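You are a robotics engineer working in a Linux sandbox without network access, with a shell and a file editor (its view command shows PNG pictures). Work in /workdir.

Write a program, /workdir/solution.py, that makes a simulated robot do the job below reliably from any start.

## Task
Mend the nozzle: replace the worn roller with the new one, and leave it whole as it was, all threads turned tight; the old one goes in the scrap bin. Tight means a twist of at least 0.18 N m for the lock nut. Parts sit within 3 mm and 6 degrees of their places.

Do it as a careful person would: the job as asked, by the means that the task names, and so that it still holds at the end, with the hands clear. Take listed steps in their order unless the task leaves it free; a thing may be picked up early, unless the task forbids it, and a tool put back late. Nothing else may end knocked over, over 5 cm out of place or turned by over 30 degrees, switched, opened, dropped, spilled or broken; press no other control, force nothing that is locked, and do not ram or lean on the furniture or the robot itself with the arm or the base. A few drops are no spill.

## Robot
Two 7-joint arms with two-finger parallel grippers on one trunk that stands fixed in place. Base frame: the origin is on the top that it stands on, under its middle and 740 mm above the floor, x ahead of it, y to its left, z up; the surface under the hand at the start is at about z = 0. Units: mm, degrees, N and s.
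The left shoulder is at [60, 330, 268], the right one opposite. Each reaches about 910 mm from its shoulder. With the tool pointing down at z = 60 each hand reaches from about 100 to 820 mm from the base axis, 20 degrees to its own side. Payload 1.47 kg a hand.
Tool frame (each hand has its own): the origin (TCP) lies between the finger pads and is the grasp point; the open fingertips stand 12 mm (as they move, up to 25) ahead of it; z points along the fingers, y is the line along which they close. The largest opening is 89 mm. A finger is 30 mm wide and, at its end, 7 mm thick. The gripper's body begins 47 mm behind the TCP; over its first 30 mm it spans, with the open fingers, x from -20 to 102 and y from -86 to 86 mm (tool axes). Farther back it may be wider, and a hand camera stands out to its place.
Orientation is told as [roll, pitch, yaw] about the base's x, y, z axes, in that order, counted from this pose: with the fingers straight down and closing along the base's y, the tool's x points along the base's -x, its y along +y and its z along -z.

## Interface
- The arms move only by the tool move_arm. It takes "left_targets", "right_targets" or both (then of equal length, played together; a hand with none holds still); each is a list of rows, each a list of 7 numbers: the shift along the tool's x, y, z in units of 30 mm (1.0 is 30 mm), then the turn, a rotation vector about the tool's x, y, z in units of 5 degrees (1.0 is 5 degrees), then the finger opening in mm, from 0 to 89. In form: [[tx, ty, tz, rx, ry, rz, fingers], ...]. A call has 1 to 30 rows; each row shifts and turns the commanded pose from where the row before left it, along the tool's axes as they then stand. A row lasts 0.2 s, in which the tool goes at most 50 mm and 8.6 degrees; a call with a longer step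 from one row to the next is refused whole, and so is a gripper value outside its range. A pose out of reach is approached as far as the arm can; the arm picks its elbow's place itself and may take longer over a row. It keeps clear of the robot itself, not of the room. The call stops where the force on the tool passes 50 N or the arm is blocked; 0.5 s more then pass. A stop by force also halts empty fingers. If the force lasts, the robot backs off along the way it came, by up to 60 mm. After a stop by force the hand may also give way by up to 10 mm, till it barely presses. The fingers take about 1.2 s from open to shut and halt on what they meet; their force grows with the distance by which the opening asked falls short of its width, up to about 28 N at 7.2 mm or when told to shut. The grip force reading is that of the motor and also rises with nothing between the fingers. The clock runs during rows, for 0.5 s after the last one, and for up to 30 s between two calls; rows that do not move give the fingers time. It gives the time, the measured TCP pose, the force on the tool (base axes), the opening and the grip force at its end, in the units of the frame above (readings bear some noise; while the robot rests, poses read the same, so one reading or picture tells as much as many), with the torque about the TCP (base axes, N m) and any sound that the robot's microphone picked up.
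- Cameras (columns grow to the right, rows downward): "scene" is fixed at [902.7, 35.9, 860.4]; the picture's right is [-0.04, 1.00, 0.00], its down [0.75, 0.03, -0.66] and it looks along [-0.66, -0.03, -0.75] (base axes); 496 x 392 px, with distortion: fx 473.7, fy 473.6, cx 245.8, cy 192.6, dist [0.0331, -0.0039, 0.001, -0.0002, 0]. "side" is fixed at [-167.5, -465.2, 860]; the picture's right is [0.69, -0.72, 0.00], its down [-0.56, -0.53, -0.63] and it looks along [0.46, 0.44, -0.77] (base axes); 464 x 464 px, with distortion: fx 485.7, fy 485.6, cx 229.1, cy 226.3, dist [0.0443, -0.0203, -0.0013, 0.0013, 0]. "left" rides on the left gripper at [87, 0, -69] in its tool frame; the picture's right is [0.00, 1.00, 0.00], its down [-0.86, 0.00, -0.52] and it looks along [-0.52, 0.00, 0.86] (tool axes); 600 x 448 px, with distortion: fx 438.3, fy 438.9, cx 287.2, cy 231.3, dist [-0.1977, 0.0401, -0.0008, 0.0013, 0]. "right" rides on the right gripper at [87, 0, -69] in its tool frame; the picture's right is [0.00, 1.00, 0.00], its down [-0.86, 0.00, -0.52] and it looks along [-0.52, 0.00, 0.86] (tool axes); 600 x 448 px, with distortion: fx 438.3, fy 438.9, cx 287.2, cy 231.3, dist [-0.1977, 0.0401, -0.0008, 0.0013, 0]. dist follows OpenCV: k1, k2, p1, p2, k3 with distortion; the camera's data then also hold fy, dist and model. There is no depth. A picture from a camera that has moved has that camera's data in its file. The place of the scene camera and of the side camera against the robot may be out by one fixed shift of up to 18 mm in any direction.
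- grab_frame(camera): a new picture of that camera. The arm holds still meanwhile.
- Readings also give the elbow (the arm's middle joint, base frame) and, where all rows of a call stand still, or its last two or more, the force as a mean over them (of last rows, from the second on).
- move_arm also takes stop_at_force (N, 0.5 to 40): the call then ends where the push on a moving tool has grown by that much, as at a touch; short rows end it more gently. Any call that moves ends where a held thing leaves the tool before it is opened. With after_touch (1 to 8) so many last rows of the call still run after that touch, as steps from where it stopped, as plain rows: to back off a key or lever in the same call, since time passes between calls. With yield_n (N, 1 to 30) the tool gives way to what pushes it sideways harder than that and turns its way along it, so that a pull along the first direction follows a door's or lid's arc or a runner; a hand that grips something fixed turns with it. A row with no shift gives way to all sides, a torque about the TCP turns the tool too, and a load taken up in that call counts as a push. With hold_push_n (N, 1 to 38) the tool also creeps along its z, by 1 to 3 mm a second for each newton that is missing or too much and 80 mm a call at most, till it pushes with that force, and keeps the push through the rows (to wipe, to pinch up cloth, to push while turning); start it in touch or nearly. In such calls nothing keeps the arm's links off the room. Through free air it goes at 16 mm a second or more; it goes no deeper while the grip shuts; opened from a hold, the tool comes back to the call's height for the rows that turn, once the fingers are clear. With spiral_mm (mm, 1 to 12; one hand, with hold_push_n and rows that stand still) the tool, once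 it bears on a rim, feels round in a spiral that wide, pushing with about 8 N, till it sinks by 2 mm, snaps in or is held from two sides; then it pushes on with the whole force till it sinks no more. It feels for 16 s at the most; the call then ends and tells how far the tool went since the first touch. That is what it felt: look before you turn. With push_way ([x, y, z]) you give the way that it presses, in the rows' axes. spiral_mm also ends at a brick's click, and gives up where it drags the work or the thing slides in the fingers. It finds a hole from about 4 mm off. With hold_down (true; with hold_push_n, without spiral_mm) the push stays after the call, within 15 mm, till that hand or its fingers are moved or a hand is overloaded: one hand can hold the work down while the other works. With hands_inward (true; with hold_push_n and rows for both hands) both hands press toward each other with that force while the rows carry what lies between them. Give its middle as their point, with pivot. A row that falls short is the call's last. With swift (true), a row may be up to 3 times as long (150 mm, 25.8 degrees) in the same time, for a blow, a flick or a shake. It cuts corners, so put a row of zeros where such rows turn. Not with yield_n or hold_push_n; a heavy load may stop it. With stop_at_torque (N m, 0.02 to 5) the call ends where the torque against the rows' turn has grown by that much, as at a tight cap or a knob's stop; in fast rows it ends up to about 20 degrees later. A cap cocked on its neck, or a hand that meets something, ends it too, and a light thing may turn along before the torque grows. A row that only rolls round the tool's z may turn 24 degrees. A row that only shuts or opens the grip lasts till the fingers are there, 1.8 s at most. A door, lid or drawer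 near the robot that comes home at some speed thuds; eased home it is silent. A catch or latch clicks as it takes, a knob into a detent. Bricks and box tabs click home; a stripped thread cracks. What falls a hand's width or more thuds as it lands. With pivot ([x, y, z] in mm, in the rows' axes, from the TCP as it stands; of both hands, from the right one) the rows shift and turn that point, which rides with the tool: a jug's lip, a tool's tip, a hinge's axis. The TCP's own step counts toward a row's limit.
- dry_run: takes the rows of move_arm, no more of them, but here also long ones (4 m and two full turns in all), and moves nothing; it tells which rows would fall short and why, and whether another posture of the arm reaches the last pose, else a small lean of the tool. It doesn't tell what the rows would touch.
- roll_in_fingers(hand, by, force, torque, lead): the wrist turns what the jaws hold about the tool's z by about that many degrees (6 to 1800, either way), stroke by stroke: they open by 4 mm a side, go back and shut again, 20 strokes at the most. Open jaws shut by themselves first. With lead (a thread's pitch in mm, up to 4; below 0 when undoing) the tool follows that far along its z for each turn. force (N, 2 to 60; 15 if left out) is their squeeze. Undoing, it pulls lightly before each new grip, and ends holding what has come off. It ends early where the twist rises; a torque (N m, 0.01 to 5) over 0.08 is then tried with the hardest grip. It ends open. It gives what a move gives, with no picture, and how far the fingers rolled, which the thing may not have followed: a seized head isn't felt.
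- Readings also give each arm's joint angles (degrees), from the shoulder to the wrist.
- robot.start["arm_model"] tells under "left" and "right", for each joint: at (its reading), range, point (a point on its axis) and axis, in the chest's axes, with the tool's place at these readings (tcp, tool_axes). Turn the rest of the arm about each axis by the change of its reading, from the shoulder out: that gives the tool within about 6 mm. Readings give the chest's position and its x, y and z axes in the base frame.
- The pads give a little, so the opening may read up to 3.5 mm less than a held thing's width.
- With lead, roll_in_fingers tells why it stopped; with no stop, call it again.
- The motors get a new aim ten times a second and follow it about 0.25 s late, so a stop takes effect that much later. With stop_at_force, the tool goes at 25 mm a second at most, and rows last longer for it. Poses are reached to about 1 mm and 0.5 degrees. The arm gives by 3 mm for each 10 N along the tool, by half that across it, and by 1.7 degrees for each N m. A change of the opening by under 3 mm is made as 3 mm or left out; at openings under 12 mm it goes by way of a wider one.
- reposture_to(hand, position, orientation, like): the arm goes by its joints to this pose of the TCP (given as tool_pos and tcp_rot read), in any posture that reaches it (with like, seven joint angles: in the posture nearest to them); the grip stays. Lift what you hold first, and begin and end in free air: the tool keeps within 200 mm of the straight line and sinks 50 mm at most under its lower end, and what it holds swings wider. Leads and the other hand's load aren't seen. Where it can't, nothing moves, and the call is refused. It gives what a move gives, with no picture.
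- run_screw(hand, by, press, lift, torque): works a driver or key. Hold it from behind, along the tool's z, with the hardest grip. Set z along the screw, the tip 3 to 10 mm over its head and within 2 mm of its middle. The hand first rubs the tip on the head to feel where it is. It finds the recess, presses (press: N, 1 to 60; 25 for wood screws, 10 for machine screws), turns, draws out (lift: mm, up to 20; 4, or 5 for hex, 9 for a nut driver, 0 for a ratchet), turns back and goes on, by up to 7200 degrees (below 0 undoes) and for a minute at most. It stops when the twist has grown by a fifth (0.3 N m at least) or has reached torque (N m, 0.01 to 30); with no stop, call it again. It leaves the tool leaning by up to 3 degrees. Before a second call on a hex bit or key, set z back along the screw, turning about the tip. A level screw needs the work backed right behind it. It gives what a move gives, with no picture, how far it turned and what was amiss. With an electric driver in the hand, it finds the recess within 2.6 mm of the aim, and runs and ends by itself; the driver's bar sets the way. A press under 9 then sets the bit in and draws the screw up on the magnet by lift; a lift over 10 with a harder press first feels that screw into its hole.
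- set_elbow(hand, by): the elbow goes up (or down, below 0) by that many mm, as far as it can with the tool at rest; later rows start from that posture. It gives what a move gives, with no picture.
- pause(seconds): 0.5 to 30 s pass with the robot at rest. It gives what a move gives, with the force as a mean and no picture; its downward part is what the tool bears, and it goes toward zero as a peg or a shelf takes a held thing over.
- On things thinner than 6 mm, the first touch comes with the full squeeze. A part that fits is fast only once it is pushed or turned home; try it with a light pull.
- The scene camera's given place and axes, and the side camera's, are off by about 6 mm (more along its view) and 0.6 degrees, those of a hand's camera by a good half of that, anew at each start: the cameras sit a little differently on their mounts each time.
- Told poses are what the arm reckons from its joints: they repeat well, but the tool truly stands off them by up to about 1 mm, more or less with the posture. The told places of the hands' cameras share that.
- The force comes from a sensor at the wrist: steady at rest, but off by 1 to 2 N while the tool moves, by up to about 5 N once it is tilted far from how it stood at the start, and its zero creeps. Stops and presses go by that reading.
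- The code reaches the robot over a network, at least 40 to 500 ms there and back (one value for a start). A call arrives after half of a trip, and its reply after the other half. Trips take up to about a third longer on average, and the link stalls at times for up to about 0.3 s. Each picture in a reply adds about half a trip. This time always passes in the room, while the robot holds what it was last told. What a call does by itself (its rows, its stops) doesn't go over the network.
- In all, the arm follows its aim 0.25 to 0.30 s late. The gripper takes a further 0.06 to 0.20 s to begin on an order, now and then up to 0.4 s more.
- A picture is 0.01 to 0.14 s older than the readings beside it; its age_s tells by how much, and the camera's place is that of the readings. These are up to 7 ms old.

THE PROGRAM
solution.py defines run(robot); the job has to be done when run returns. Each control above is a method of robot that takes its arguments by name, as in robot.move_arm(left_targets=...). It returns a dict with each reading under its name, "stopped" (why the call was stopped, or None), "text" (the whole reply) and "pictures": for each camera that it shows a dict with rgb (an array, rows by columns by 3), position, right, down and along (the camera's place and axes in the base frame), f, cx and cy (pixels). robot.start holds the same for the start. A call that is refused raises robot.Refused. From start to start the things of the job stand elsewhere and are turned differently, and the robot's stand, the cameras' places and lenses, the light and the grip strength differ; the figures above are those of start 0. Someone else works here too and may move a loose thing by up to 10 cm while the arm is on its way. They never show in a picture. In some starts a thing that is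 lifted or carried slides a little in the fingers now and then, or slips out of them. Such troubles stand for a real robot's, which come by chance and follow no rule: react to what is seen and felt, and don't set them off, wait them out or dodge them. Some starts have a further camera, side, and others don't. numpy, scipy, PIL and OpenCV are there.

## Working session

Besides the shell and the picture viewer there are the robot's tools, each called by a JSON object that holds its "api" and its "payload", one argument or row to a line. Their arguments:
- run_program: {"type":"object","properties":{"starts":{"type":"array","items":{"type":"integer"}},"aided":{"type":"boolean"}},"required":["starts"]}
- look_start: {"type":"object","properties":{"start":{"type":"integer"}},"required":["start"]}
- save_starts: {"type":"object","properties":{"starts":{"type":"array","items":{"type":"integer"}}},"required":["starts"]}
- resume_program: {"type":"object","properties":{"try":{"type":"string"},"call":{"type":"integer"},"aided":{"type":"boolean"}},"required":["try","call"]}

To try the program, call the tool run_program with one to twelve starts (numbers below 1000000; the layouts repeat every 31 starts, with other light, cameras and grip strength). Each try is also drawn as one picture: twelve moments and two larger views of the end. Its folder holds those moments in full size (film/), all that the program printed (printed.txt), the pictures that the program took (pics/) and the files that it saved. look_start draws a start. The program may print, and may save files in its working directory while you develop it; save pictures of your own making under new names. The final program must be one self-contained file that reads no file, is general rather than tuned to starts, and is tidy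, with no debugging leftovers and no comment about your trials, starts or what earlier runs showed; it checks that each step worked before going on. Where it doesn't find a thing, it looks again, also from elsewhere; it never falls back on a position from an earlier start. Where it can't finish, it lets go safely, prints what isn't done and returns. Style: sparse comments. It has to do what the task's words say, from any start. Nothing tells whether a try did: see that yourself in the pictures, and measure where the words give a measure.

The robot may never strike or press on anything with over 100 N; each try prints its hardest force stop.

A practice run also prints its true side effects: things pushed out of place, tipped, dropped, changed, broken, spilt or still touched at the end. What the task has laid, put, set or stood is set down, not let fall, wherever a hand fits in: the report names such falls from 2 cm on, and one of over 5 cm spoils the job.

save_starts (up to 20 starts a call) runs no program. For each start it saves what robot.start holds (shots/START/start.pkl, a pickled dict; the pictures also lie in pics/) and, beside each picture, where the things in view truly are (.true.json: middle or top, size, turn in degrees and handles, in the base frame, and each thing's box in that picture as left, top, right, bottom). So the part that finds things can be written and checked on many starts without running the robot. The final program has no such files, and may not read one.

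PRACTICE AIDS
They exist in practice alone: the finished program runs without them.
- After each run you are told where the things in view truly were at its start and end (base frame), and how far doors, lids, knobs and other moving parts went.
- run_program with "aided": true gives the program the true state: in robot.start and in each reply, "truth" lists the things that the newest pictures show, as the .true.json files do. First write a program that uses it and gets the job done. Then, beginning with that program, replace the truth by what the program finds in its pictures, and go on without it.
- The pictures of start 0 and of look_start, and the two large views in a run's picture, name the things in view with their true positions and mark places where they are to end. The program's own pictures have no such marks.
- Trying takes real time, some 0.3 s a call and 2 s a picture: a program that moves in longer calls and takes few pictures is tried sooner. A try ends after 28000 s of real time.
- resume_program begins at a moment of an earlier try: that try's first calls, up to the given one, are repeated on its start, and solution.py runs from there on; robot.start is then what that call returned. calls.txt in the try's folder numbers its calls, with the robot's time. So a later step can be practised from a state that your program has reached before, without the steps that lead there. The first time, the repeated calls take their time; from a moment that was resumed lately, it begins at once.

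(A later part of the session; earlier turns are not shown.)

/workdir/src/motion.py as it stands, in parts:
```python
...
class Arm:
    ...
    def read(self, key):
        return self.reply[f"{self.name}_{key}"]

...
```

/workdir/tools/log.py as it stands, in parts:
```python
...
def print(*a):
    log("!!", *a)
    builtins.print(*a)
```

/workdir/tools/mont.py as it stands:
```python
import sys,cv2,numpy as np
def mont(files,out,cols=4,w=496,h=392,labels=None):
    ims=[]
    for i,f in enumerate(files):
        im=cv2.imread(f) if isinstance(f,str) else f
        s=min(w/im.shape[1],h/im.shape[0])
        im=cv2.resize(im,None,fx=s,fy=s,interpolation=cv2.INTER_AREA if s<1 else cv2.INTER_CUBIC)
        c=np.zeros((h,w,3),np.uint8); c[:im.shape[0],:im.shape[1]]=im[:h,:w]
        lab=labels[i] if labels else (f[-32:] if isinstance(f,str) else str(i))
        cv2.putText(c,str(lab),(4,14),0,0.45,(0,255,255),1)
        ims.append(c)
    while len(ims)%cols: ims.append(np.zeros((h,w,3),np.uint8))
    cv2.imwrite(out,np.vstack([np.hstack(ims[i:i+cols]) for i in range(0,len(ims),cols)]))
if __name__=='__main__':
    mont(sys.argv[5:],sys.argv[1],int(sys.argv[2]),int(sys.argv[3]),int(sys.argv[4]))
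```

```bash
cd /workdir; cat -n src/job.py | sed -n 1,300p
```

```text
     1	
     2	
     3	# ---------------------------------------------------------------- the job
     4	
     5	NUT_GRIP = pose(-5, 0, 20) @ DOWN
     6	STROKE_Z, TIGHT, TIGHT_ENOUGH = 73.5, 0.26, 0.21
     7	OVERVIEWS = (("right", -330), ("left", 330), ("left", 0))
     8	
     9	# Boxes are (x from, x to, y from, y to, top).
    10	NOZZLE_BOXES = [(-128, 40, -137, 137, 20), (-107, -103, -124, 124, 52), (-33, -29, -124, 124, 52),
    11	                (-107, -29, -124, -100, 52), (-107, -29, 100, 124, 52), (-29, 22, -112, 112, 37),
    12	                (-22, 22, -128, -108, 50), (-22, 22, 108, 128, 50), (19, 85, -18, 18, 53), (118, 400, -900, 900, 265)]
    13	ROBOT_BOXES = [(-60, 62, -50, 50, 900), (0, 122, 268, 392, 300), (0, 122, -392, -268, 300)]
    14	
    15	
    16	class Part:
    17	    def __init__(self, name, find, shape, boxes, widths=None, stands=0.0, room=None, distance=280):
    18	        self.name, self.find, self.shape, self.boxes = name, find, shape, boxes
    19	        self.widths, self.stands, self.room, self.distance = widths, stands, room, distance
    20	        self.place = self.spot = self.twin = None
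    21	
    22	
    23	def covers(frame, box, points):
    24	    """How far each point is outside the box; below zero within it."""
    25	    x, y, z = apply(inv(frame), points).T
    26	    return np.max([box[0] - x, x - box[1], box[2] - y, y - box[3], z - box[4]], axis=0)
    27	
    28	
    29	def crossing(views, places):
    30	    """The point nearest to the lines of sight to the places."""
    31	    rays = [place[:3, 3] - view.frame[:3, 3] for view, place in zip(views, places)]
    32	    across = [1.0001 * np.eye(3) - np.outer(ray, ray) / (ray @ ray) for ray in rays]
    33	    return np.linalg.solve(sum(across), sum(a @ place[:3, 3] for a, place in zip(across, places)))
    34	
    35	
    36	def roller_grip(offset, tilt=0.0, flip=0, height=15.0):
    37	    """The camera looks along the roller from the end that the grip is offset toward."""
    38	    return pose(pitch=tilt) @ pose(yaw=flip) @ pose(0, -offset, height, 90) @ DOWN
    39	
    40	
    41	class Job:
    42	    def __init__(self, robot):
    43	        self.hands = {name: Hand(robot, name) for name in SHOULDERS}
    44	        self.nozzle, self.bare = None, np.zeros(len(CELLS), bool)
    45	        roller_box = [(-21, 21, -ROLLER_HALF, ROLLER_HALF, 21)]
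    46	        self.plate = Part("sole plate", find_plate, plate_shape,
    47	                          [(-111, -25, -124, 124, PLATE_Z), (-25, 19, -108, 108, SHELF_Z), (-7, 7, -19, 19, 54)],
    48	                          (11, 17), -DECK_Z, (-115, 23, -130, 130))
    49	        self.nuts = [Part("lock nut", find_nuts, nut_shape, [(-13, 13, -13, 13, 13)],
    50	                          (22, 28), NUT_STANDS, (-44, 44, -36, 36)) for _ in range(2)]
    51	        self.nuts[0].twin, self.nuts[1].twin = self.nuts[::-1]
    52	        self.new = Part("new roller", find_new_roller, drum_shape, roller_box, (33, 45), 20.0, (-50, 50, -128, 128))
    53	        self.worn = Part("worn roller", find_worn_roller, None, roller_box, (28, 45), 20.0, (-50, 50, -128, 128))
    54	        self.bin = Part("scrap bin", find_bin, bin_shape, [(-BIN_X, BIN_X, -BIN_Y, BIN_Y, BIN_Z)], distance=400)
    55	        self.parts = [self.plate, *self.nuts, self.new, self.worn, self.bin]
    56	
    57	    # ---- room to move
    58	
    59	    def hand_for(self, *places):
    60	        return self.use(min(self.hands.values(), key=lambda hand: max(map(hand.stretch, places))))
    61	
    62	    def use(self, hand):
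    63	        for other in self.hands.values():
    64	            if other is not hand:
    65	                other.stand_by()
    66	        return hand
    67	
    68	    def obstacles(self, but=None):
    69	        boxes = [(np.eye(4), box) for box in ROBOT_BOXES] + [(self.nozzle, box) for box in NOZZLE_BOXES]
    70	        return boxes + [(part.place, box) for part in self.parts
    71	                        if part is not but and part.place is not None for box in part.boxes]
    72	
    73	    def cost(self, hand, frame, opening, but=None, margin=8.0):
    74	        """Zero for a tool pose within reach and with a margin to everything around."""
    75	        points = apply(frame, outline(opening))
    76	        gap = min(covers(where, box, points).min() for where, box in self.obstacles(but))
    77	        return max(margin - gap, 0) + hand.strain(frame)
    78	
    79	    def choose_spot(self, part, near, hand=None):
    80	        """Reserves the bare patch of table nearest to a place for the part."""
    81	        taken = self.obstacles(part) + [(other.spot, (*other.room, 99)) for other in self.parts
    82	                                        if other is not part and other.spot is not None]
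    83	        bare = self.bare & np.all([covers(where, box, CELLS) > 0 for where, box in taken], axis=0)
    84	        if hand:
    85	            bare &= np.linalg.norm(CELLS[:, :2] - SHOULDERS[hand.name], axis=1) < REACH
    86	        x0, x1, y0, y1 = part.room
    87	        spots = []
    88	        for yaw, size in ((0, (x1 - x0, y1 - y0)), (90, (y1 - y0, x1 - x0))):
    89	            kernel = np.ones(np.round(np.array(size) / CELL).astype(int), np.uint8)
    90	            cells = CELLS[cv2.erode(bare.reshape(CELL_ROWS, -1).astype(np.uint8), kernel, borderValue=0).ravel() > 0]
    91	            if len(cells):
    92	                way = np.linalg.norm(cells[:, :2] - near[:2, 3], axis=1)
    93	                spots.append((way.min() + yaw, pose(*cells[way.argmin()], yaw) @ pose(-(x0 + x1) / 2, 0, part.stands)))
    94	        if not spots:
    95	            raise Setback(f"there is no room to put the {part.name} down")
    96	        part.spot = min(spots, key=lambda spot: spot[0])[1]
    97	
    98	    # ---- looking
    99	
   100	    def overview(self):
   101	        for name, y in OVERVIEWS:
   102	            hand = self.use(self.hands[name])
   103	            hand.travel(pose(365, y, 398, 180, 9) @ DOWN, over=398, opening=89)
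   104	            yield hand.snap()
   105	
   106	    def outlooks(self, hand, part):
   107	        """Poses that show the part's place from up to four sides."""
   108	        middle = part.place @ pose(*np.reshape(part.boxes[0][:4], (2, 2)).mean(1), part.boxes[0][4] / 2)
   109	        frames = [outlook(middle, part.distance, yaw, 8) for yaw in range(0, 360, 15)]
   110	        frames.sort(key=lambda frame: 20 * self.cost(hand, frame, 89, margin=25)
   111	                    + abs(hand.wrist_turn(frame)[0] - hand.wrist_turn(hand.aim)[0]))
   112	        chosen = []
   113	        for frame in frames:
   114	            if all(abs(wrapped(heading(frame) - heading(other))) > 70 for other in chosen):
   115	                chosen.append(frame)
   116	        return [frame for frame in chosen if self.cost(hand, frame, 89, margin=10) == 0] or chosen[:2]
   117	
   118	    def sight(self, part, view):
   119	        """Takes the part's place from the view, if it shows there."""
   120	        found = [place for place in part.find(view)
   121	                 if part.twin is None or part.twin.place is None or apart(place, part.twin.place) > 15]
   122	        if found:
   123	            part.place = found[0] if part.place is None else min(found, key=lambda place: apart(place, part.place))
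   124	        return bool(found)
   125	
   126	    def locate(self, part):
   127	        """Measures the part from two sides; where it isn't any more, searches the whole table first."""
   128	        for _ in range(2):
   129	            if part.place is not None and self.measure(part):
   130	                return part.place
   131	            any(self.sight(part, view) for view in self.overview())
   132	        raise Setback(f"the {part.name} is not to be seen")
   133	
   134	    def measure(self, part):
   135	        hand = self.hand_for(part.place)
   136	        views, places = [], []
   137	        for frame in self.outlooks(hand, part):
   138	            hand.travel(frame, opening=89)
   139	            view = hand.snap()
   140	            if self.sight(part, view):
   141	                views, places = views[-1:] + [view], places[-1:] + [part.place]
   142	            if len(views) == 2:
   143	                guesses = [pose(*(crossing(views, places) - place[:3, 3])) @ place for place in places]
   144	                slack = FREE if part in self.nuts else LEVEL
   145	                place, score = max((fit(views, part.shape, guess, slack) for guess in guesses), key=lambda f: f[1])
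   146	                log("loc", part.name, place, score, view)  #D
   147	                if score > 0.55:
   148	                    part.place, part.view = place, view
   149	                    return True
   150	        return False
   151	
   152	    def measure_shell(self, hand):
   153	        for yaw in (180, 150, 210):
   154	            hand.travel(outlook(self.nozzle @ pose(-60, 0, RIM_Z), 270, yaw, 25), opening=89)
   155	            place, score = fit([hand.snap()], shell_shape, self.nozzle, FLAT)
   156	            log("shell", place, score)  #D
   157	            if score > 0.7:
   158	                self.nozzle = place
   159	                return
   160	        raise Setback("the open nozzle is not to be seen")
   161	
   162	    def survey(self):
   163	        views = list(self.overview())
   164	        for view in views:
   165	            self.bare |= bare_table(view)
   166	            for part in (self.plate, self.bin, self.new):
   167	                self.sight(part, view)
   168	        if self.plate.place is None:
   169	            raise Setback("the nozzle is not to be seen")
   170	        self.nozzle = pose(*self.plate.place[:2, 3], 0, heading(self.plate.place))
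   171	        for hand in self.hands.values():
   172	            self.calibrate(self.use(hand))
   173	        self.plate.place, self.worn.place = self.nozzle, self.nozzle @ SEAT
   174	        self.choose_spot(self.plate, self.nozzle @ SEAT)
   175	        for nut, side in zip(self.nuts, (-1, 1)):
   176	            nut.place = self.nozzle @ pose(0, side * STUD_Y, NUT_SEATED)
   177	            self.choose_spot(nut, nut.place)
   178	        log("spots", *[p.spot[:2, 3] for p in self.parts[:3]], heading(self.plate.spot))  #D
   179	        return True
   180	
   181	    def calibrate(self, hand):
   182	        """Finds how the camera sits on the hand, from the sole plate seen all round."""
   183	        middle = self.nozzle @ pose(-37, 0, 200)
   184	        stop = hand.wrist_turn(middle)[1]
   185	        frames = [pose(*middle[:3, 3], stop + turn) for turn in (90, 180, 270)]
   186	        frames += [pose(*apply(self.nozzle, (-25, y, 140)), stop + 270) for y in (-60, 60)]
   187	        views = []
   188	        for frame in frames:
   189	            hand.travel(frame @ DOWN, opening=89)
   190	            views.append(hand.snap())
   191	        place, score = fit(views, plate_shape, self.nozzle, (10, 10, 0.01, 0.01, 0.01, 2), (16, 10, 6, 3, 2), True)
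   192	        log("cal", hand.name, place, score, hand.eye.mount)  #D
   193	        if score < 0.7:
   194	            hand.eye.mount = np.eye(4)
   195	            raise Setback("the sole plate can't be measured")
   196	        self.nozzle = place
   197	        for view in views:
   198	            self.bare |= bare_table(view)
   199	
   200	    # ---- handling
   201	
   202	    def best_grip(self, hand, part, grips, opening):
   203	        """Of (grip, penalty) pairs, the grip that leaves the hand most room."""
   204	        return min(grips, key=lambda g: self.cost(hand, part.place @ g[0], opening, part) + g[1])[0]
   205	
   206	    def approach(self, hand, part, grip, opening):
   207	        """Hovers over the grip and makes sure that the part is still there."""
   208	        hand.travel(part.place @ grip @ pose(z=-HOVER), opening=opening)
   209	        if part.shape:
   210	            view = hand.snap()
   211	            place, score = fit([view], part.shape, part.place, (3, 3, 3, 0.01, 0.01, 1))
   212	            log("hover", part.name, place[:3, 3] - part.place[:3, 3], score)  #D
   213	            if score < 0.45 or apart(place, part.place) > 6:
   214	                raise Setback(f"the {part.name} has moved")
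   215	            camera = view.frame[2, 3]
   216	            part.place = view.nearer(place, (camera - part.place[2, 3]) / (camera - place[2, 3]))
   217	
   218	    def pick(self, hand, part, grip, opening, short=3.0):
   219	        self.approach(hand, part, grip, opening)
   220	        goal = part.place @ grip
   221	        hand.move(goal, step=3, stop_at_force=4)
   222	        log("pick", part.name, hand, goal[2, 3])  #D
   223	        if hand.tool[2, 3] > goal[2, 3] + short:
   224	            raise Setback(f"the fingers can't get at the {part.name}")
   225	        self.take(hand, part)
   226	
   227	    def take(self, hand, part):
   228	        hand.close_on(part.name, *part.widths)
   229	        centred = pose(y=(inv(hand.tool) @ part.place)[1, 3])
   230	        hand.load, hand.grip = part, inv(part.place) @ hand.tool @ centred
   231	
   232	    def check_grip(self, hand, shape, slack):
   233	        """Looks whether the load has slid in the fingers, and allows for it."""
   234	        view = hand.snap()
   235	        expected = view.tool @ inv(hand.grip)
   236	        place, score = fit([view], shape, expected, slack, (30, 16, 8, 4, 2))
   237	        slid = inv(expected) @ place
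   238	        log("held", hand.load.name, slid, score)  #D
   239	        if score > 0.4 and (np.linalg.norm(slid[:3, 3]) > 2.5 or np.linalg.norm(turn_of(slid)) > 1.5):
   240	            hand.grip = inv(place) @ view.tool
   241	        return view, score > 0.4
   242	
   243	    def park(self, hand):
   244	        """Sets the load down on its spot."""
   245	        part = hand.load
   246	        for _ in range(3):
   247	            if part.spot is None or hand.stretch(part.spot) > REACH:
   248	                self.choose_spot(part, hand.held, hand)
   249	            step = 360 if part is self.plate else 15 if part in self.nuts else 180
   250	            goal = min((part.spot @ pose(yaw=yaw) for yaw in range(0, 360, step)),
   251	                       key=lambda goal: self.cost(hand, goal @ hand.grip, hand.bite + 7, part)
   252	                       + abs(hand.wrist_turn(goal @ hand.grip)[0] - hand.wrist_turn(hand.aim)[0]) / 90)
   253	            hand.carry(goal, part.stands + 76)
   254	            gap = hand.lower(goal)
   255	            log("park", part.name, gap, hand)  #D
   256	            if gap < 9:
   257	                return hand.release()
   258	            self.bare &= covers(part.spot, (*part.room, 99), CELLS) > 0
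   259	            part.spot = None
   260	        raise Setback(f"the {part.name} can't be put down")
   261	
   262	    def recover(self):
   263	        """Leaves both hands empty and above the work."""
   264	        for hand in self.hands.values():
   265	            try:
   266	                if hand.load and hand.holds:
   267	                    self.park(hand)
   268	            except Setback:
   269	                pass
   270	            if hand.load and hand.holds:
   271	                hand.move(at_height(hand.aim, 28), step=4, stop_at_force=4)
   272	            if hand.load:
   273	                hand.load.place, hand.load = at_height(hand.held, min(hand.held[2, 3], hand.load.stands + 20)), None
   274	            if hand.opening == 0:
   275	                hand.fingers(min(hand.width + 7, 89))
   276	            if hand.aim[2, 3] < CLEAR_Z:
   277	                hand.move(at_height(hand.aim, CLEAR_Z), step=5, stop_at_force=15)
   278	
   279	    # ---- the nuts
   280	
   281	    def stud(self, side, at=None):
   282	        frame = self.nozzle @ pose(0, side * STUD_Y)
   283	        return frame if at is None else pose(*at[:2, 3], 0, heading(frame))
   284	
   285	    def on_stud(self, nut, side):
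   286	        return apart(nut.place, self.stud(side)) < 5 and lean(nut.place) < 15 and nut.place[2, 3] < NUT_LOOSE + 3
   287	
   288	    def retake(self, hand, stud, yaw):
   289	        """Opens, swings back above the plate's step and takes the nut afresh."""
   290	        grip = stud @ pose(z=STROKE_Z, yaw=yaw) @ pose(-5) @ DOWN
   291	        back = (hand.wrist_turn(hand.aim)[0] - hand.wrist_turn(grip)[0]) / 8
   292	        rows = [[0] * 6, [0] * 6, [0, 0, hand.aim[2, 3] - STROKE_Z - 11, 0, 0, 0], [0] * 6]
   293	        rows += [[0, 0, 0, 0, 0, back]] * 8 * (abs(back) > 1)
   294	        if hand.play([row + [31] for row in rows], pivot=[-5, 0, 0]):
   295	            raise Setback("the hand was held up over the lock nut")
   296	        hand.go(grip, step=6)
   297	        hand.close_on("lock nut", 22, 28)
   298	
   299	    def turn(self, hand, angle, rows, sink=0.0, rest=0, **options):
   300	        return hand.play([[0, 0, sink / rows, 0, 0, angle / rows, 0]] * rows + [[0] * 7] * rest,
```

```bash
cd /workdir; cat -n src/job.py | sed -n 300,570p; cat tools/build.sh tools/log.py tools/lib.py tools/dbg.py tools/summ.py
```

```text
   300	        return hand.play([[0, 0, sink / rows, 0, 0, angle / rows, 0]] * rows + [[0] * 7] * rest,
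   301	                         pivot=[-5, 0, 0], **options)
   302	
   303	    def reach_nut(self, hand, nut, side, yaw):
   304	        nut.place = at_height(self.stud(side, nut.place), nut.place[2, 3])
   305	        self.approach(hand, nut, pose(yaw=yaw) @ NUT_GRIP, 33)
   306	        stud = self.stud(side, nut.place)
   307	        hand.move(stud @ pose(z=STROKE_Z + 1, yaw=yaw) @ pose(-5) @ DOWN, step=3, stop_at_force=4)
   308	        if hand.tool[2, 3] > STROKE_Z + 4:
   309	            raise Setback("the fingers can't get at the lock nut")
   310	        hand.close_on(nut.name, *nut.widths)
   311	        return stud
   312	
   313	    def unscrew(self, hand, nut, side):
   314	        stud = self.reach_nut(hand, nut, side, 90)
   315	        strokes = round(2 * (NUT_LOOSE - nut.place[2, 3]))
   316	        for stroke in range(26):
   317	            if self.turn(hand, -180, 8, -0.5):
   318	                raise Setback("the hand was held up while undoing the lock nut")
   319	            if stroke >= strokes:
   320	                nut.place = at_height(stud, NUT_LOOSE + 0.5)
   321	                grip = inv(nut.place) @ hand.tool
   322	                free = not hand.move(raised(hand.aim, 5), step=0.7, stop_at_force=3)
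   323	                log("pull", stroke, hand)  #D
   324	                if free:
   325	                    hand.load, hand.grip = nut, grip
   326	                    return
   327	            self.retake(hand, stud, 90)
   328	        raise Setback("the lock nut won't come off")
   329	
   330	    def pick_nut(self, hand, nut):
   331	        nut.place = pose(*nut.place[:3, 3])
   332	        grips = [(pose(yaw=yaw) @ NUT_GRIP, abs(wrapped(yaw - 270)) / 90) for yaw in range(0, 360, 15)]
   333	        self.pick(hand, nut, self.best_grip(hand, nut, grips, 36), 36)
   334	        spin = pose(yaw=-heading(hand.grip))
   335	        hand.grip = spin @ hand.grip
   336	
   337	    def take_off_nut(self, nut, side):
   338	        place = self.locate(nut)
   339	        if place[2, 3] < 17:
   340	            return True
   341	        hand = self.hand_for(place, nut.spot)
   342	        if self.on_stud(nut, side):
   343	            self.unscrew(hand, nut, side)
   344	        else:
   345	            self.pick_nut(hand, nut)
   346	        self.park(hand)
   347	
   348	    def set_on_stud(self, hand, nut, side):
   349	        self.pick_nut(hand, nut)
   350	        goal = self.stud(side) @ pose(z=NUT_LOOSE, yaw=270)
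   351	        hand.carry(goal, NUT_STANDS + 76)
   352	        view, seen = self.check_grip(hand, nut_shape, (4, 0.3, 3, 0.3, 5, 0.01))
   353	        stud, score = fit([view], stud_shape, self.stud(side), FLAT)
   354	        log("stud", stud[:2, 3] - self.stud(side)[:2, 3], score)  #D
   355	        if not seen or score < 0.4 or lean(hand.grip @ DOWN) > 6:
   356	            raise Setback("the lock nut doesn't sit right in the fingers")
   357	        goal = self.stud(side, stud) @ pose(z=NUT_LOOSE, yaw=270)
   358	        gap = hand.lower(goal)
   359	        log("set", gap, hand)  #D
   360	        if gap > 3:
   361	            hand.play([[0] * 7] * 10, hold_push_n=6, spiral_mm=4)
   362	            log("spiral", hand.held[2, 3] - goal[2, 3], hand)  #D
   363	        if hand.held[2, 3] > goal[2, 3] + 3:
   364	            raise Setback("the lock nut doesn't find its stud")
   365	        nut.place, hand.load = goal, None
   366	        hand.fingers(31)
   367	        hand.go(raised(hand.aim, 25), step=12)
   368	
   369	    def twist(self, hand):
   370	        lever = (hand.tool[:3, 3] - apply(hand.tool, (-5, 0, 0))) / 1000
   371	        return hand.read("torque")[2] + np.cross(lever, hand.force)[2]
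   372	
   373	    def tighten(self, hand, nut, side):
   374	        """Runs the nut down, then turns it on in small steps; gives the twist that it took."""
   375	        stud = self.reach_nut(hand, nut, side, 270)
   376	        for stroke in range(22):
   377	            if self.turn(hand, 180, 8, 1.0 if stroke < 3 else 0.5, stop_at_torque=0.1):
   378	                self.retake(hand, stud, 270)
   379	                idle, twists = self.twist(hand), []
   380	                for count in range(24):
   381	                    self.turn(hand, 5, 2, rest=2)
   382	                    twists.append(self.twist(hand) - idle)
   383	                    if max(twists) > TIGHT or (count > 4 and max(twists) < 0.06):
   384	                        break
   385	                log("twists", stroke, idle, np.array(twists) * 100)  #D
   386	                if max(twists) > TIGHT_ENOUGH:
   387	                    hand.release()
   388	                    return max(twists)
   389	            self.retake(hand, stud, 270)
   390	        raise Setback("the lock nut doesn't turn tight")
   391	
   392	    def put_on_nut(self, nut, side):
   393	        place = self.locate(nut)
   394	        hand = self.hand_for(place, self.stud(side))
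   395	        if not self.on_stud(nut, side):
   396	            self.set_on_stud(hand, nut, side)
   397	        self.tighten(hand, nut, side)
   398	        return self.locate(nut)[2, 3] < NUT_SEATED + 1.5
   399	
   400	    # ---- the sole plate
   401	
   402	    def pick_plate(self, hand, goal):
   403	        grips = [pose(0, 0, 64.5, yaw) @ DOWN for yaw in (90, 270)]
   404	        grips = [(grip, hand.strain(goal @ grip) + abs(hand.wrist_turn(goal @ grip)[0] - 180) / 90) for grip in grips]
   405	        self.pick(hand, self.plate, self.best_grip(hand, self.plate, grips, 18), 18)
   406	
   407	    def take_off_plate(self):
   408	        place = self.locate(self.plate)
   409	        if place[2, 3] < 5 - DECK_Z and lean(place) < 5:
   410	            return True
   411	        hand = self.hand_for(place, self.plate.spot)
   412	        self.pick_plate(hand, self.plate.spot)
   413	        self.park(hand)
   414	
   415	    def put_on_plate(self):
   416	        place = self.locate(self.plate)
   417	        if apart(place, self.nozzle) < 3 and abs(place[2, 3]) < 1.5 and lean(place) < 1.2:
   418	            self.nozzle = pose(*place[:2, 3], 0, heading(place))
   419	            return True
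   420	        if apart(place, self.nozzle) < 100:
   421	            return self.take_off_plate() and False
   422	        hand = self.hand_for(place, self.nozzle)
   423	        self.measure_shell(hand)
   424	        self.pick_plate(hand, self.nozzle)
   425	        hand.carry(self.nozzle, 42)
   426	        if not self.check_grip(hand, held_plate_shape, (0.5, 6, 5, 4, 0.5, 0.5))[1]:
   427	            raise Setback("the sole plate doesn't sit right in the fingers")
   428	        gap = hand.lower(self.nozzle, 4)
   429	        log("plate", gap, hand)  #D
   430	        if gap > 3:
   431	            hand.play([[0] * 7] * 10, hold_push_n=7, spiral_mm=4)
   432	            log("spiral", hand.held[2, 3], hand)  #D
   433	        if hand.held[2, 3] > 3:
   434	            raise Setback("the sole plate doesn't find its studs")
   435	        hand.release()
   436	
   437	    # ---- the rollers
   438	
   439	    def scrap_worn_roller(self):
   440	        scrap, worn = self.locate(self.bin), self.worn
   441	        hand = self.hand_for(worn.place, scrap)
   442	        self.measure_shell(hand)
   443	        worn.place = self.nozzle @ SEAT
   444	        scrap = pose(*scrap[:3, 3], wrapped(heading(scrap), 180))
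   445	        grips = [(roller_grip(0, 0, flip, 17), 0) for flip in (0, 180)]
   446	        grips = [(grip, hand.strain(scrap @ grip) + abs(hand.wrist_turn(scrap @ grip)[0] - 180) / 90) for grip, _ in grips]
   447	        grip = self.best_grip(hand, worn, grips, 42)
   448	        self.approach(hand, worn, grip, 41.5)
   449	        hand.move(worn.place @ grip, step=3, stop_at_force=5)
   450	        log("worn0", hand)  #D
   451	        if hand.tool[2, 3] > 65:
   452	            hand.fingers(38.4)
   453	            hand.move(worn.place @ grip, step=2, stop_at_force=5)
   454	        self.take(hand, worn)
   455	        log("worn", hand)  #D
   456	        goal = at_height(scrap, BIN_FLOOR + 20)
   457	        hand.carry(goal, 105)
   458	        hand.snap()  #D
   459	        gap = hand.lower(goal)
   460	        log("bin", gap, hand)  #D
   461	        if gap > 12:
   462	            raise Setback("the worn roller doesn't go into the bin")
   463	        hand.release()
   464	        return True
   465	
   466	    def put_in_new_roller(self):
   467	        new, seat = self.new, self.nozzle @ SEAT
   468	        place = self.locate(new)
   469	        if np.linalg.norm(place[:3, 3] - seat[:3, 3]) < 3.5 and abs(place[:3, 1] @ seat[:3, 1]) > math.cos(0.03):
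   470	            return True
   471	        square = squared(new.view, place)
   472	        roll = turn_of(inv(place) @ square)[1]
   473	        log("roll", roll)  #D
   474	        hand = self.hand_for(place, seat)
   475	        if abs(roll) < 4 and apart(place, seat) > 60:
   476	            self.measure_shell(hand)
   477	        tilt = roll if abs(roll) < 4 else np.clip(roll / 2, -15, 15)
   478	        grips = [(roller_grip(offset, tilt, flip, 15 + abs(tilt) / 8), abs(offset - 30) / 20)
   479	                 for offset in range(-75, 76, 15) for flip in (0, 180)]
   480	        grip = self.best_grip(hand, new, grips, 52)
   481	        self.pick(hand, new, grip, 52, short=6)
   482	        hand.grip = pose(pitch=-roll) @ hand.grip
   483	        if hand.grip[1, 0] > 0:
   484	            hand.grip = pose(yaw=180) @ hand.grip
   485	        log("grip", hand.grip)  #D
   486	        if abs(roll) < 4 and hand.grip[1, 3] < -10:
   487	            self.insert(hand)
   488	        else:
   489	            self.park(hand)
   490	
   491	    def insert(self, hand):
   492	        """Sets one end block into its slot, holds it against the end wall and lays the other in."""
   493	        seat = min((self.nozzle @ SEAT @ pose(yaw=yaw) for yaw in (0, 180)),
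   494	                   key=lambda seat: abs(hand.wrist_turn(seat @ hand.grip)[0] - 180))
   495	
   496	        def slanted(push, depth, tilt):
   497	            corner = pose(0, ROLLER_HALF + push, RIM_Z - SEAT[2, 3], roll=-tilt)
   498	            return seat @ corner @ pose(0, -ROLLER_HALF, 15 - depth)
   499	
   500	        hand.carry(slanted(-3.5, 0, 5), 100)
   501	        if not self.check_grip(hand, drum_shape, (0.5, 6, 4, 4, 0.01, 0.5))[1]:
   502	            raise Setback("the new roller doesn't sit right in the fingers")
   503	        gap = hand.lower(raised(slanted(-3.5, 8, 5), 5), 5)
   504	        log("low end", gap + 5, hand)  #D
   505	        if gap > -2:
   506	            raise Setback("the new roller doesn't find its slot")
   507	        hand.bear(slanted(-3.5, 8, 5), rest=2)
   508	        idle = hand.force
   509	        for push in np.arange(1.0, 15, 1.5):
   510	            hand.bear(slanted(push, 8, 5), step=1.5, rest=2)
   511	            if (idle - hand.force) @ seat[:3, 1] > 6:
   512	                break
   513	        log("pushed", push, hand)  #D
   514	        hand.bear(slanted(push, 8, 0), turn=1, step=3, stop_at_force=8, rest=2)
   515	        log("level", hand)  #D
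   516	        hand.bear(slanted(push - 1, 13.5, 0), step=3, stop_at_force=12, rest=2)
   517	        log("down", hand)  #D
   518	        hand.release()
   519	
   520	    # ---- the whole
   521	
   522	    def steps(self):
   523	        nuts = list(zip(self.nuts, (-1, 1), ("right", "left")))
   524	        return [("looking the nozzle over", self.survey, ()),
   525	                *[(f"taking off the {name} lock nut", self.take_off_nut, (nut, side)) for nut, side, name in nuts],
   526	                ("taking off the sole plate", self.take_off_plate, ()),
   527	                ("scrapping the worn roller", self.scrap_worn_roller, ()),
   528	                ("putting in the new roller", self.put_in_new_roller, ()),
   529	                ("putting back the sole plate", self.put_on_plate, ()),
   530	                *[(f"tightening the {name} lock nut", self.put_on_nut, (nut, side)) for nut, side, name in nuts]]
   531	
   532	    def achieve(self, step, arguments):
   533	        """A step acts on what it sees, and is repeated till it reports its goal as reached."""
   534	        for _ in range(TRIES):
   535	            try:
   536	                if step(*arguments):
   537	                    return True
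   538	            except Setback as setback:
   539	                print(f"Setback: {setback}.")
   540	                self.recover()
   541	        return False
   542	
   543	    def withdraw(self):
   544	        for hand in self.hands.values():
   545	            hand.deadline = math.inf
   546	        self.recover()
   547	        for hand in self.hands.values():
   548	            try:
   549	                hand.stand_by()
   550	            except Setback as setback:
   551	                print(f"Setback: {setback}.")
   552	
   553	
   554	def run(robot):
   555	    job = Job(robot)
   556	    steps = job.steps()
   557	    try:
   558	        while steps and job.achieve(*steps[0][1:]):
   559	            log("==", steps[0][0], max(h.reply["t"] for h in job.hands.values()))  #D
   560	            steps.pop(0)
   561	    except (OutOfTime, robot.Refused) as error:
   562	        print(f"Stopped: {error}")
   563	    job.withdraw()
   564	    print("Not done: " + ", ".join(step[0] for step in steps) + "." if steps else "The nozzle is mended.")
#!/bin/bash
# build.sh dev [extra files] | final
cd /workdir
if [ "$1" = final ]; then cat src/{motion,vision,parts,hand,job}.py | grep -v '#D$' > solution.py
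else shift; cat src/{motion,vision,parts,hand,job}.py tools/log.py "$@" > solution.py; fi
python3 -m py_compile solution.py && wc -l solution.py


def log(*items):
    out = []
    j = lambda v, n=1: " ".join("%g" % round(float(x), n) for x in np.ravel(v))
    for item in items:
        if isinstance(item, Hand):
            out.append(f"[{item.name[0]} t{item.reply['t']:.0f} p {j(item.read('tool_pos'))} F {j(item.force, 0)} T {j(item.read('torque'), 2)} w{item.width}{' STOP' if item.reply['stopped'] else ''}]")
        elif isinstance(item, View):
            continue
        elif isinstance(item, np.ndarray) and item.shape == (4, 4):
            out.append(f"<{j(item[:3, 3])} / {j(Rotation.from_matrix(item[:3, :3]).as_euler('xyz', degrees=True))}>")
        elif isinstance(item, np.ndarray):
            out.append(f"({j(item)})")
        elif isinstance(item, (float, np.floating)):
            out.append("%g" % round(item, 2))
        else:
            out.append(str(item))
    with open("log.txt", "a") as f:
        f.write(" ".join(out) + "\n")


import builtins, warnings
warnings.simplefilter("ignore")
def print(*a):
    log("!!", *a)
    builtins.print(*a)
import pickle,sys,os,glob,json
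for f in ['motion','vision','parts','hand','job']: exec(open('/workdir/src/%s.py'%f).read())
np.set_printoptions(precision=2,suppress=True,linewidth=160)
def loadp(f):
    if f.endswith('.pkl'): return pickle.load(open(f,'rb'))
    p=json.load(open(f[:-4]+'.json'));p['rgb']=cv2.imread(f)[...,::-1].copy();return p
def V(f,eye): 
    p=loadp(f);v=View(p,eye);v.pic=p;return v
def six(T): return np.r_[T[:3,3],Rotation.from_matrix(T[:3,:3]).as_euler('xyz',degrees=True)]
def tr(v,name): return [t for t in v.pic['truth'] if t['name']==name and 'centre' in t]
def draw(v,items,s=1.5,gam=1):
    im=cv2.resize(np.clip(v.rgb[...,::-1],0,255).astype(np.uint8),None,fx=s,fy=s,interpolation=cv2.INTER_CUBIC)
    for place,shape in items:
        e=shape(apply(inv(place),v.frame[:3,3]))
        for u in v.project(apply(place,e[:,:3])):
            cv2.circle(im,tuple(np.round(((u+.5)*s-.5)*16).astype(int).tolist()),16,(0,255,0),-1,cv2.LINE_AA,4)
    return im
sys.path.insert(0,'/workdir/tools')
from mont import mont
STARTS=[1,3,8,9,13,17,26,28,2,5,23,7]
import re
def eyes_of(run):
    """Eyes with the last logged calibration of a run."""
    eyes={'left':Eye(),'right':Eye()}
    for h in eyes:
        V(sorted(f for f in glob.glob(f'{run}/pics/*_{h}.png') if not f.split('/')[-1].startswith('000'))[0],eyes[h])
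        l=[l for l in open(run+'/log.txt') if l.startswith('cal '+h)][-1]
        n=[float(x) for x in re.findall(r'-?[\d.]+',l.split('<')[-1])]
        eyes[h].mount=pose(*n[:3],n[5],n[4],n[3])
    return eyes
def views_of(run):
    eyes=eyes_of(run);out=[]
    for f in sorted(glob.glob(f'{run}/pics/*.png'),key=lambda f:int(f.split('/')[-1].split('_')[0])):
        h=f.split('_')[-1][:-4]
        if h in eyes and not f.split('/')[-1].startswith('000'): out.append((f,eyes[h]))
    return out

import pickle
def show(a,tag=''):
    L=a.reply;n=a.name
    j=lambda v:' '.join('%g'%round(float(x),2) for x in v)
    print(tag,n[0],L['t'],'| c',j(np.round(a.aim[:3,3],1)),'| p',j(L[n+'_tool_pos']),'| r',j(L[n+'_tcp_rot']),'| F',j(a.force),'| T',j(L[n+'_torque']),'| w',L[n+'_grip_width'],'|',(L['stopped'] or '')[:110].replace('stopped in ','').replace('the force on the tool ',''))
def extra(a):
    print('   >>',[l for l in a.reply['text'].split('\n') if not l.startswith(('left','right','chest','t:'))])
def snap(a,name):
    r=a.robot.grab_frame(camera=a.name);pic=dict(r['pictures'][a.name]);pic['truth']=r.get('truth');pic['w']=a.width
    pickle.dump(pic,open(name+'.pkl','wb'));cv2.imwrite(name+'.png',pic['rgb'][...,::-1])
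def look(a,target,dist,yaw=0,pitch=0,name=None):
    T=pose(0,0,0,yaw,pitch)@DOWN
    T[:3,3]=np.array(target,float)-T[:3,:3]@(np.array([-.517,0,.856])*dist+[87,0,-69])
    a.move(T);snap(a,name)
def truth(robot,names=None,cam='scene',quiet=False):
    T=robot.grab_frame(camera=cam)['truth']
    T=T['things'] if isinstance(T,dict) else T
    for t in T:
        if not quiet and 'centre' in t and (names is None or t['name'] in names): print('    truth',t['name'],t['centre'],t['yaw'],t['tilt'],t['foot_top_z'])
    return T
def tp(*a,**k): return pose(*a,**k)@DOWN
import json,pickle,numpy as np
for s in range(31):
    T={}
    for c in ['scene','side','left','right']:
        try: d=json.load(open(f'shots/{s}/pics/000_{c}.true.json'))
        except: continue
        for t in d['things']:
            if 'top' not in t: T[t['name']]=t
    st=pickle.load(open(f'shots/{s}/start.pkl','rb'))
    n=T['new roller']
    print(s,len(st['pictures']),'new',n['centre'],n['yaw'],n['tilt'],'noz',T['turbo nozzle']['centre'][:2],T['turbo nozzle']['yaw'],'bin',T['scrap bin']['centre'][:2],'leaf',T['leaflet']['centre'][:2],T['leaflet']['yaw'],set(T)-{'new roller','turbo nozzle','scrap bin','leaflet','lock nut','worn roller','sole plate'})
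```

```bash
cd /workdir; ls runs | tail -16; for s in 3 9; do echo "#### $s"; cut -c1-170 runs/023_start$s/log.txt | grep -v '^pull\|^hover'; done
```

```text
020_start0
021_start0
021_start1
022_start0
023_start1
023_start13
023_start17
023_start2
023_start23
023_start26
023_start28
023_start3
023_start5
023_start7
023_start8
023_start9
#### 3
cal left <353.7 -130.1 0 / -0 0 -0> 0.95 <-1.2 -1.4 -0.6 / -0.2 -0.2 0.1>
elbow [r t41 p 316.2 -129.6 199.4 F -0 0 -0 T -0.04 -0.07 0.01 w88.9] (-81 -258.8 520.1) (-13 -38.5 45.3 145.5 28.5 66.8 65.4)
cal right <352.2 -130.6 0 / -0 -0 -0.2> 0.97 <3 -1.9 -3.6 / 0.1 -0 0.4>
spots (362 -404) (424 -320) (384 56) -0
== looking the nozzle over 50.4
loc lock nut <352.2 -206.3 48.7 / -0.2 -1.3 -45.3> 0.94
park lock nut 0.08 [r t194 p 421.1 -316.5 31 F -0 0 1 T -0.06 -0.01 0 w25.3 STOP]
!! Setback: the lock nut is not to be seen.
!! Setback: the lock nut is not to be seen.
elbow [r t237 p 365 -329.5 398 F -1 -0 0 T -0.01 -0.09 0.01 w88.9] (-51 -187.9 505) (-44.7 -46.2 25.2 124 21.6 90.6 -23.7)
!! Setback: the lock nut is not to be seen.
!! Setback: the lock nut is not to be seen.
!! Setback: the lock nut is not to be seen.
!! Setback: the lock nut is not to be seen.
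!! Not done: taking off the right lock nut, taking off the left lock nut, taking off the sole plate, scrapping the worn roller, putting in the new roller, putting back th
#### 9
elbow [l t0 p 371.6 276.1 340.5 F -0 0 -0 T 0 -0.01 0 w88.9] (59.1 540.9 478) (80 -52.2 -42.4 124.8 -32.5 97.4 -133.9)
elbow [l t35 p 313.5 73 199.8 F 0 0 0 T -0.01 0 0 w88.9] (-94 192 482) (-28.9 -48.1 62.3 137.8 43 74.8 54)
cal left <351.8 69.5 0 / -0 -0 -0.1> 0.96 <1.8 -2.1 0.5 / 0 0.1 -0.3>
elbow [r t48 p 315.1 69 199.9 F 0 0 0 T -0.02 0.01 0 w88.9] (-62.9 -126.2 446) (-46.2 -54.1 81.2 114.6 54 82.5 51.4)
cal right <351.9 69.3 0 / -0 -0 -0.1> 0.99 <1.3 -1.1 2.8 / -0 0.2 -0>
spots (202 68) (308 -100) (380 256) -0
== looking the nozzle over 62.6
loc lock nut <351.8 -6.7 48.8 / -1.7 0 45.3> 0.95
park lock nut 0.51 [r t208 p 307.7 -94.9 31.3 F 0 0 0 T -0.06 0.06 0 w25.1 STOP]
loc lock nut <307.6 -100.6 12 / -1.1 0.1 8.3> 0.9
== taking off the right lock nut 217.4
loc lock nut <351.4 145.6 48.5 / 0 0.8 15.3> 0.97
park lock nut 0.47 [l t376 p 376.9 259.2 31.7 F 0 0 0 T -0.03 0.05 0.01 w25.1 STOP]
loc lock nut <379.9 255.4 12.1 / -0 -0.1 -29.9> 0.89
== taking off the left lock nut 391.2
elbow [l t391 p 363.5 227 195.9 F 0 0 -1 T -0.06 0.08 0 w88.9] (135 599 369.9) (96.1 -74.6 -61.7 142.4 -51.7 89.2 -56.7)
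loc sole plate <365.5 119.4 -196.8 / -0.3 0 -179.5> 0.24
loc sole plate <351.4 69.9 -0.2 / -0.1 -0 0.4> 1
pick sole plate [l t414 p 351.3 70.5 64.7 F 0 0 0 T 0 0.04 0.02 w17.9] 64.26
park sole plate -0.34 [l t428 p 202.4 68.3 30.8 F -0 0 -1 T -0.03 -0.04 0.01 w14.1 STOP]
loc sole plate <200.9 67.4 -33.9 / -0.2 -0 -0.2> 1
== taking off the sole plate 437.9
elbow [l t438 p 163.4 85.3 170.2 F 0 -0 0 T 0.02 0.03 0.02 w88.9] (-126.1 396.1 490.8) (29.6 -48.8 41.3 158.3 24.5 64.5 78.5)
elbow [l t443 p 220.5 467.3 322.9 F 0 0 0 T -0.02 0.08 0.02 w88.9] (-165 357.9 461.1) (3 -59.1 -17.8 141.8 -23 98.6 111.3)
loc scrap bin <265 394.7 -1.8 / 0 0 -0.1> 0.95
shell <351 69.6 -0 / -0 -0 0.2> 1
worn0 [l t462 p 283.1 69.4 68.3 F 0 0 0 T -0.02 0.03 0 w41.0 STOP]
worn [l t467 p 283.2 68.9 65.2 F 0 -0 0 T -0.03 0.02 -0.02 w38.4]
bin 0.5 [l t482 p 266.8 394.5 57.7 F 0 -0 0 T 0.03 0.06 0.01 w37.6 STOP]
== scrapping the worn roller 485.1
elbow [r t223 p 300.7 -495.8 350.2 F 0 0 0 T -0.07 0.02 0 w88.9] (-103.9 -461.9 478.2) (-149.9 52.9 142.7 126.4 -29.2 98.6 0.4)
elbow [r t493 p 313.4 -257 204.4 F 0 0 0 T -0.05 0.04 0.01 w88.9] (-64 -518.9 461.1) (-130.4 57.9 147.8 160.5 -27.2 66.8 -6.3)
loc new roller <296.6 -285.4 20.3 / -0.3 -0 11.8> 0.79
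roll -24.95
elbow [r t498 p 274.3 -252 204.8 F 0 0 0 T -0.08 0.03 0.01 w88.9] (-49.9 -537 451.1) (-125.4 60.2 145 158.5 -22.2 76.8 -79.9)
!! Setback: the right hand was held up (out of reach).
loc new roller <297.1 -286.3 20.3 / 0.3 0 11.8> 0.8
roll -26.9
elbow [r t511 p 330.2 -285.2 208.1 F 0 0 -0 T -0.07 0 -0.01 w88.9] (-29.9 -558 436.9) (-119.4 63 139.7 157.2 -41.6 75.8 47)
!! Setback: the right hand was held up (out of reach).
loc new roller <297.4 -286.5 20.5 / 0.3 0 11.8> 0.78
roll -27.46
elbow [r t521 p 330.5 -287.2 208.4 F -0 0 -0 T -0.05 -0.02 -0.01 w88.9] (-48.8 -535 455) (-125.8 59.1 143.4 157.8 -37.1 72 42.5)
!! Setback: the right hand was held up (out of reach).
loc new roller <297.4 -286.3 20.7 / 0.1 -0 11.8> 0.78
roll -27.15
elbow [r t532 p 330.2 -286.6 207.3 F 0 0 0 T -0.07 0.01 0 w88.9] (-39.1 -549.9 443) (-122 61.7 140.9 157.7 -40.2 74 45.2)
!! Setback: the right hand was held up (out of reach).
elbow [r t539 p 306.1 -319.3 208.2 F -0 0 -1 T -0.03 -0.07 0 w88.9] (-82 -478.9 483.2) (-139.9 52.8 154.8 157.5 -28.7 75.9 107.4)
loc new roller <297 -286.3 19.7 / 0.5 0 11.8> 0.79
roll -26.65
elbow [r t544 p 330.7 -285.5 207.7 F -0 0 -0 T -0.03 -0.04 0.01 w88.9] (-47.9 -534.8 454.8) (-125.5 59 143.3 157.8 -37.2 71.7 42.5)
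!! Setback: the right hand was held up (out of reach).
loc new roller <297.2 -286.5 20.2 / 0.3 0 11.8> 0.79
roll -27.12
elbow [r t554 p 330.2 -286 207.7 F 0 0 -0 T -0.03 0 0 w88.9] (-37.1 -550 444.1) (-121.7 61.4 140.8 157.4 -40 74.3 45)
!! Setback: the right hand was held up (out of reach).
elbow [r t561 p 306.2 -319.7 206.8 F -0 0 -1 T -0.03 -0.04 0 w88.9] (-83.9 -480 481.1) (-140 53.2 154.5 157.9 -29 75.5 107.6)
loc new roller <297.1 -286.3 20.3 / 0.2 0 11.8> 0.8
roll -26.52
elbow [r t565 p 330.5 -286.9 208.4 F -0 0 -0 T -0.05 -0.01 0 w88.9] (-45.9 -538.1 452) (-124.9 59.6 142.7 157.6 -37.6 72.4 42.7)
!! Setback: the right hand was held up (out of reach).
!! Not done: putting in the new roller, putting back the sole plate, tightening the right lock nut, tightening the left lock nut.
```

```bash
cd /workdir; for s in 1 17 13 5 7 23 26 28 9; do echo "#### $s"; grep -A0 '^worn\|^bin\|^shell' runs/023_start$s/log.txt | cut -c1-150 | head -9; done; ls runs/023_start17 runs/023_start17/pics | head -120
```

```text
#### 1
shell <350.1 19.7 -0 / 0 -0 0.3> 0.97
worn0 [l t441 p 282.3 18.6 68 F 0 1 1 T 0 0.01 0.01 w41.2 STOP]
worn [l t445 p 282.3 18.2 65 F 2 0 1 T 0.07 -0.15 0.03 w38.0]
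bin 65.09 [l t456 p 264.8 343.2 122.1 F 0 1 -2 T -0.08 0 0.03 w31.9 STOP]
#### 17
shell <351 19.8 -0 / 0 -0 0.1> 1
--
worn0 [l t425 p 282.5 20.6 68.7 F -0 0 1 T 0.04 0.03 -0.01 w41.2 STOP]
worn [l t429 p 283.1 20.4 65.9 F -0 -0 -0 T -0.04 -0.03 -0.04 w38.0]
bin 31.5 [l t441 p 266.2 346.5 89.4 F -1 -0 0 T 0.02 -0.03 -0.01 w34.0 STOP]
#### 13
shell <350.6 -29.7 -0 / -0 -0 0> 1
worn0 [l t476 p 281.6 -29.8 68.1 F -0 0 1 T 0.03 0.06 -0.01 w42.0 STOP]
worn [l t481 p 282.5 -30.4 65.3 F 1 1 0 T 0 0.02 0.04 w38.0]
bin 0.9 [l t496 p 265.7 293.4 58.2 F 0 -0 0 T -0.01 0.02 0.01 w37.2 STOP]
#### 5
shell <352.1 69.1 0 / 0 0 -0.1> 1
worn0 [l t416 p 284.6 68.9 54.9 F -0 -0 1 T 0.06 -0.02 0 w41.6]
worn [l t418 p 284.7 68.9 55 F -0 -0 1 T -0.05 -0.03 -0.01 w40.0]
--
shell <352.4 69.1 0 / 0 0 -0.2> 0.86
worn0 [l t441 p 285.8 69.2 68 F 0 0 1 T 0.06 -0.03 0.01 w42.1 STOP]
worn [l t445 p 285.5 68.8 68.1 F -0 -0 0 T 0.06 0 0 w40.0]
bin 8.91 [l t458 p 266.4 396.6 69 F -0 -1 1 T 0.12 0.04 -0.02 w39.5 STOP]
--
#### 7
shell <351.2 71.2 -0 / 0 0 0.4> 1
--
worn0 [l t425 p 283.2 71.3 53.4 F 0 1 -0 T -0.12 0.05 -0.01 w41.2]
worn [l t426 p 283.1 71.2 53.5 F 0 1 0 T 0.4 0.03 0.09 w39.6]
bin 0.2 [l t440 p 265.6 397.5 45.7 F -0 1 1 T 0.14 0.09 0.06 w39.6 STOP]
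--
shell <350.5 70.9 0 / 0 0 0.3> 1
--
shell <351.1 71.8 -0 / 0 -0 0.4> 1
#### 23
shell <350.6 19.6 0 / 0 0 0.1> 1
worn0 [l t430 p 282.8 19.6 53.1 F 0 -0 0 T 0.01 -0.01 0 w41.3]
worn [l t432 p 282.7 19.4 53.4 F -0 -0 1 T 0.02 0 0.01 w39.7]
bin -0.2 [l t447 p 265.5 345 45.2 F 0 -0 -0 T 0.16 -0.01 0 w39.7 STOP]
--
shell <350.1 19.1 0 / 0 0 -0.1> 0.99
--
shell <350.7 19.2 0 / 0 0 0.1> 1
#### 26
shell <352.4 19.7 0 / -0 0 0.4> 1
worn0 [l t472 p 284.8 18.8 53.2 F -0 1 0 T -0.11 -0.05 0 w41.1]
worn [l t474 p 284.7 18.8 53.2 F -0 1 1 T -0.09 -0.01 -0.01 w39.6]
bin 0.3 [l t488 p 266.4 343.1 45.5 F -0 1 -1 T -0.09 -0.07 -0.01 w39.6 STOP]
--
shell <353.1 18.8 -0 / -0 -0 0.2> 0.97
--
shell <352.7 19.2 -0 / -0 -0 0.1> 1
#### 28
shell <352.3 -29.3 -0 / -0 -0 0.3> 1
--
worn0 [l t492 p 284.6 -29.1 53.4 F 0 0 1 T -0.06 0.06 0.01 w41.2]
worn [l t494 p 284.5 -29.2 53.6 F 0 1 1 T -0.09 0.07 0.01 w39.6]
bin 0.3 [l t510 p 266.9 295.2 45.9 F 1 0 -1 T -0.08 0.09 0.01 w39.6 STOP]
--
shell <352 -30.3 -0 / -0 -0 -0> 1
--
shell <352.4 -32 -0 / -0 -0 -0.4> 1
#### 9
shell <351 69.6 -0 / -0 -0 0.2> 1
worn0 [l t462 p 283.1 69.4 68.3 F 0 0 0 T -0.02 0.03 0 w41.0 STOP]
worn [l t467 p 283.2 68.9 65.2 F 0 -0 0 T -0.03 0.02 -0.02 w38.4]
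bin 0.5 [l t482 p 266.8 394.5 57.7 F 0 -0 0 T 0.03 0.06 0.01 w37.6 STOP]
runs/023_start17:
calls.txt
film
film.png
log.txt
pics
printed.txt
solution.py

runs/023_start17/pics:
000_left.json
000_left.png
000_right.json
000_right.png
000_scene.json
000_scene.png
000_side.json
000_side.png
006_right.json
006_right.png
010_left.json
010_left.png
013_left.json
013_left.png
015_left.json
015_left.png
018_left.json
018_left.png
020_left.json
020_left.png
022_left.json
022_left.png
025_left.json
025_left.png
029_right.json
029_right.png
031_right.json
031_right.png
034_right.json
034_right.png
036_right.json
036_right.png
038_right.json
038_right.png
040_right.json
040_right.png
043_right.json
043_right.png
045_right.json
045_right.png
127_right.json
127_right.png
129_right.json
129_right.png
134_left.json
134_left.png
136_left.json
136_left.png
138_left.json
138_left.png
212_left.json
212_left.png
216_left.json
216_left.png
219_left.json
219_left.png
221_left.json
221_left.png
223_left.json
223_left.png
228_right.json
228_right.png
240_right.json
240_right.png
243_right.json
243_right.png
248_left.json
248_left.png
250_left.json
250_left.png
252_left.json
252_left.png
262_left.json
262_left.png
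274_left.json
274_left.png
276_left.json
276_left.png
278_left.json
278_left.png
285_right.json
285_right.png
289_left.json
289_left.png
291_left.json
291_left.png
293_left.json
293_left.png
295_left.json
295_left.png
297_left.json
297_left.png
303_right.json
303_right.png
308_left.json
308_left.png
310_left.json
310_left.png
312_left.json
312_left.png
314_left.json
314_left.png
316_left.json
316_left.png
322_right.json
322_right.png
326_left.json
326_left.png
328_left.json
328_left.png
```

```bash
cd /workdir; sed -n '250,266p' runs/023_start17/calls.txt | cut -c1-200; python3 - <<'E'
exec(open('/workdir/tools/lib.py').read())
ims=[cv2.imread(f'runs/023_start17/pics/{n}_left.png') for n in ('252','262')]+[cv2.imread(f) for f in sorted(glob.glob('runs/023_start23/pics/2[3-7]*_left.png'))[-4:]]
print(sorted(glob.glob('runs/023_start23/pics/2[3-7]*_left.png')))
cv2.imwrite('/tmp/a.png',np.vstack([np.hstack(ims[:3]),np.hstack(ims[3:6])]))
E
```

```text
250 479.2 s grab_frame
251 482.7 s move_arm
252 482.7 s grab_frame
253 485.5 s move_arm
254 485.6 s grab_frame
255 488.2 s move_arm
256 488.2 s grab_frame
257 491.0 s move_arm
258 492.8 s move_arm
259 494.0 s set_elbow
260 495.4 s move_arm
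261 495.4 s grab_frame
262 497.8 s move_arm
263 499.5 s move_arm
264 500.9 s set_elbow
265 502.3 s move_arm
266 502.3 s grab_frame
['runs/023_start23/pics/231_left.png', 'runs/023_start23/pics/243_left.png', 'runs/023_start23/pics/246_left.png', 'runs/023_start23/pics/248_left.png', 'runs/023_start23/pics/250_left.png', 'runs/023_start23/pics/252_left.png', 'runs/023_start23/pics/259_left.png']
```

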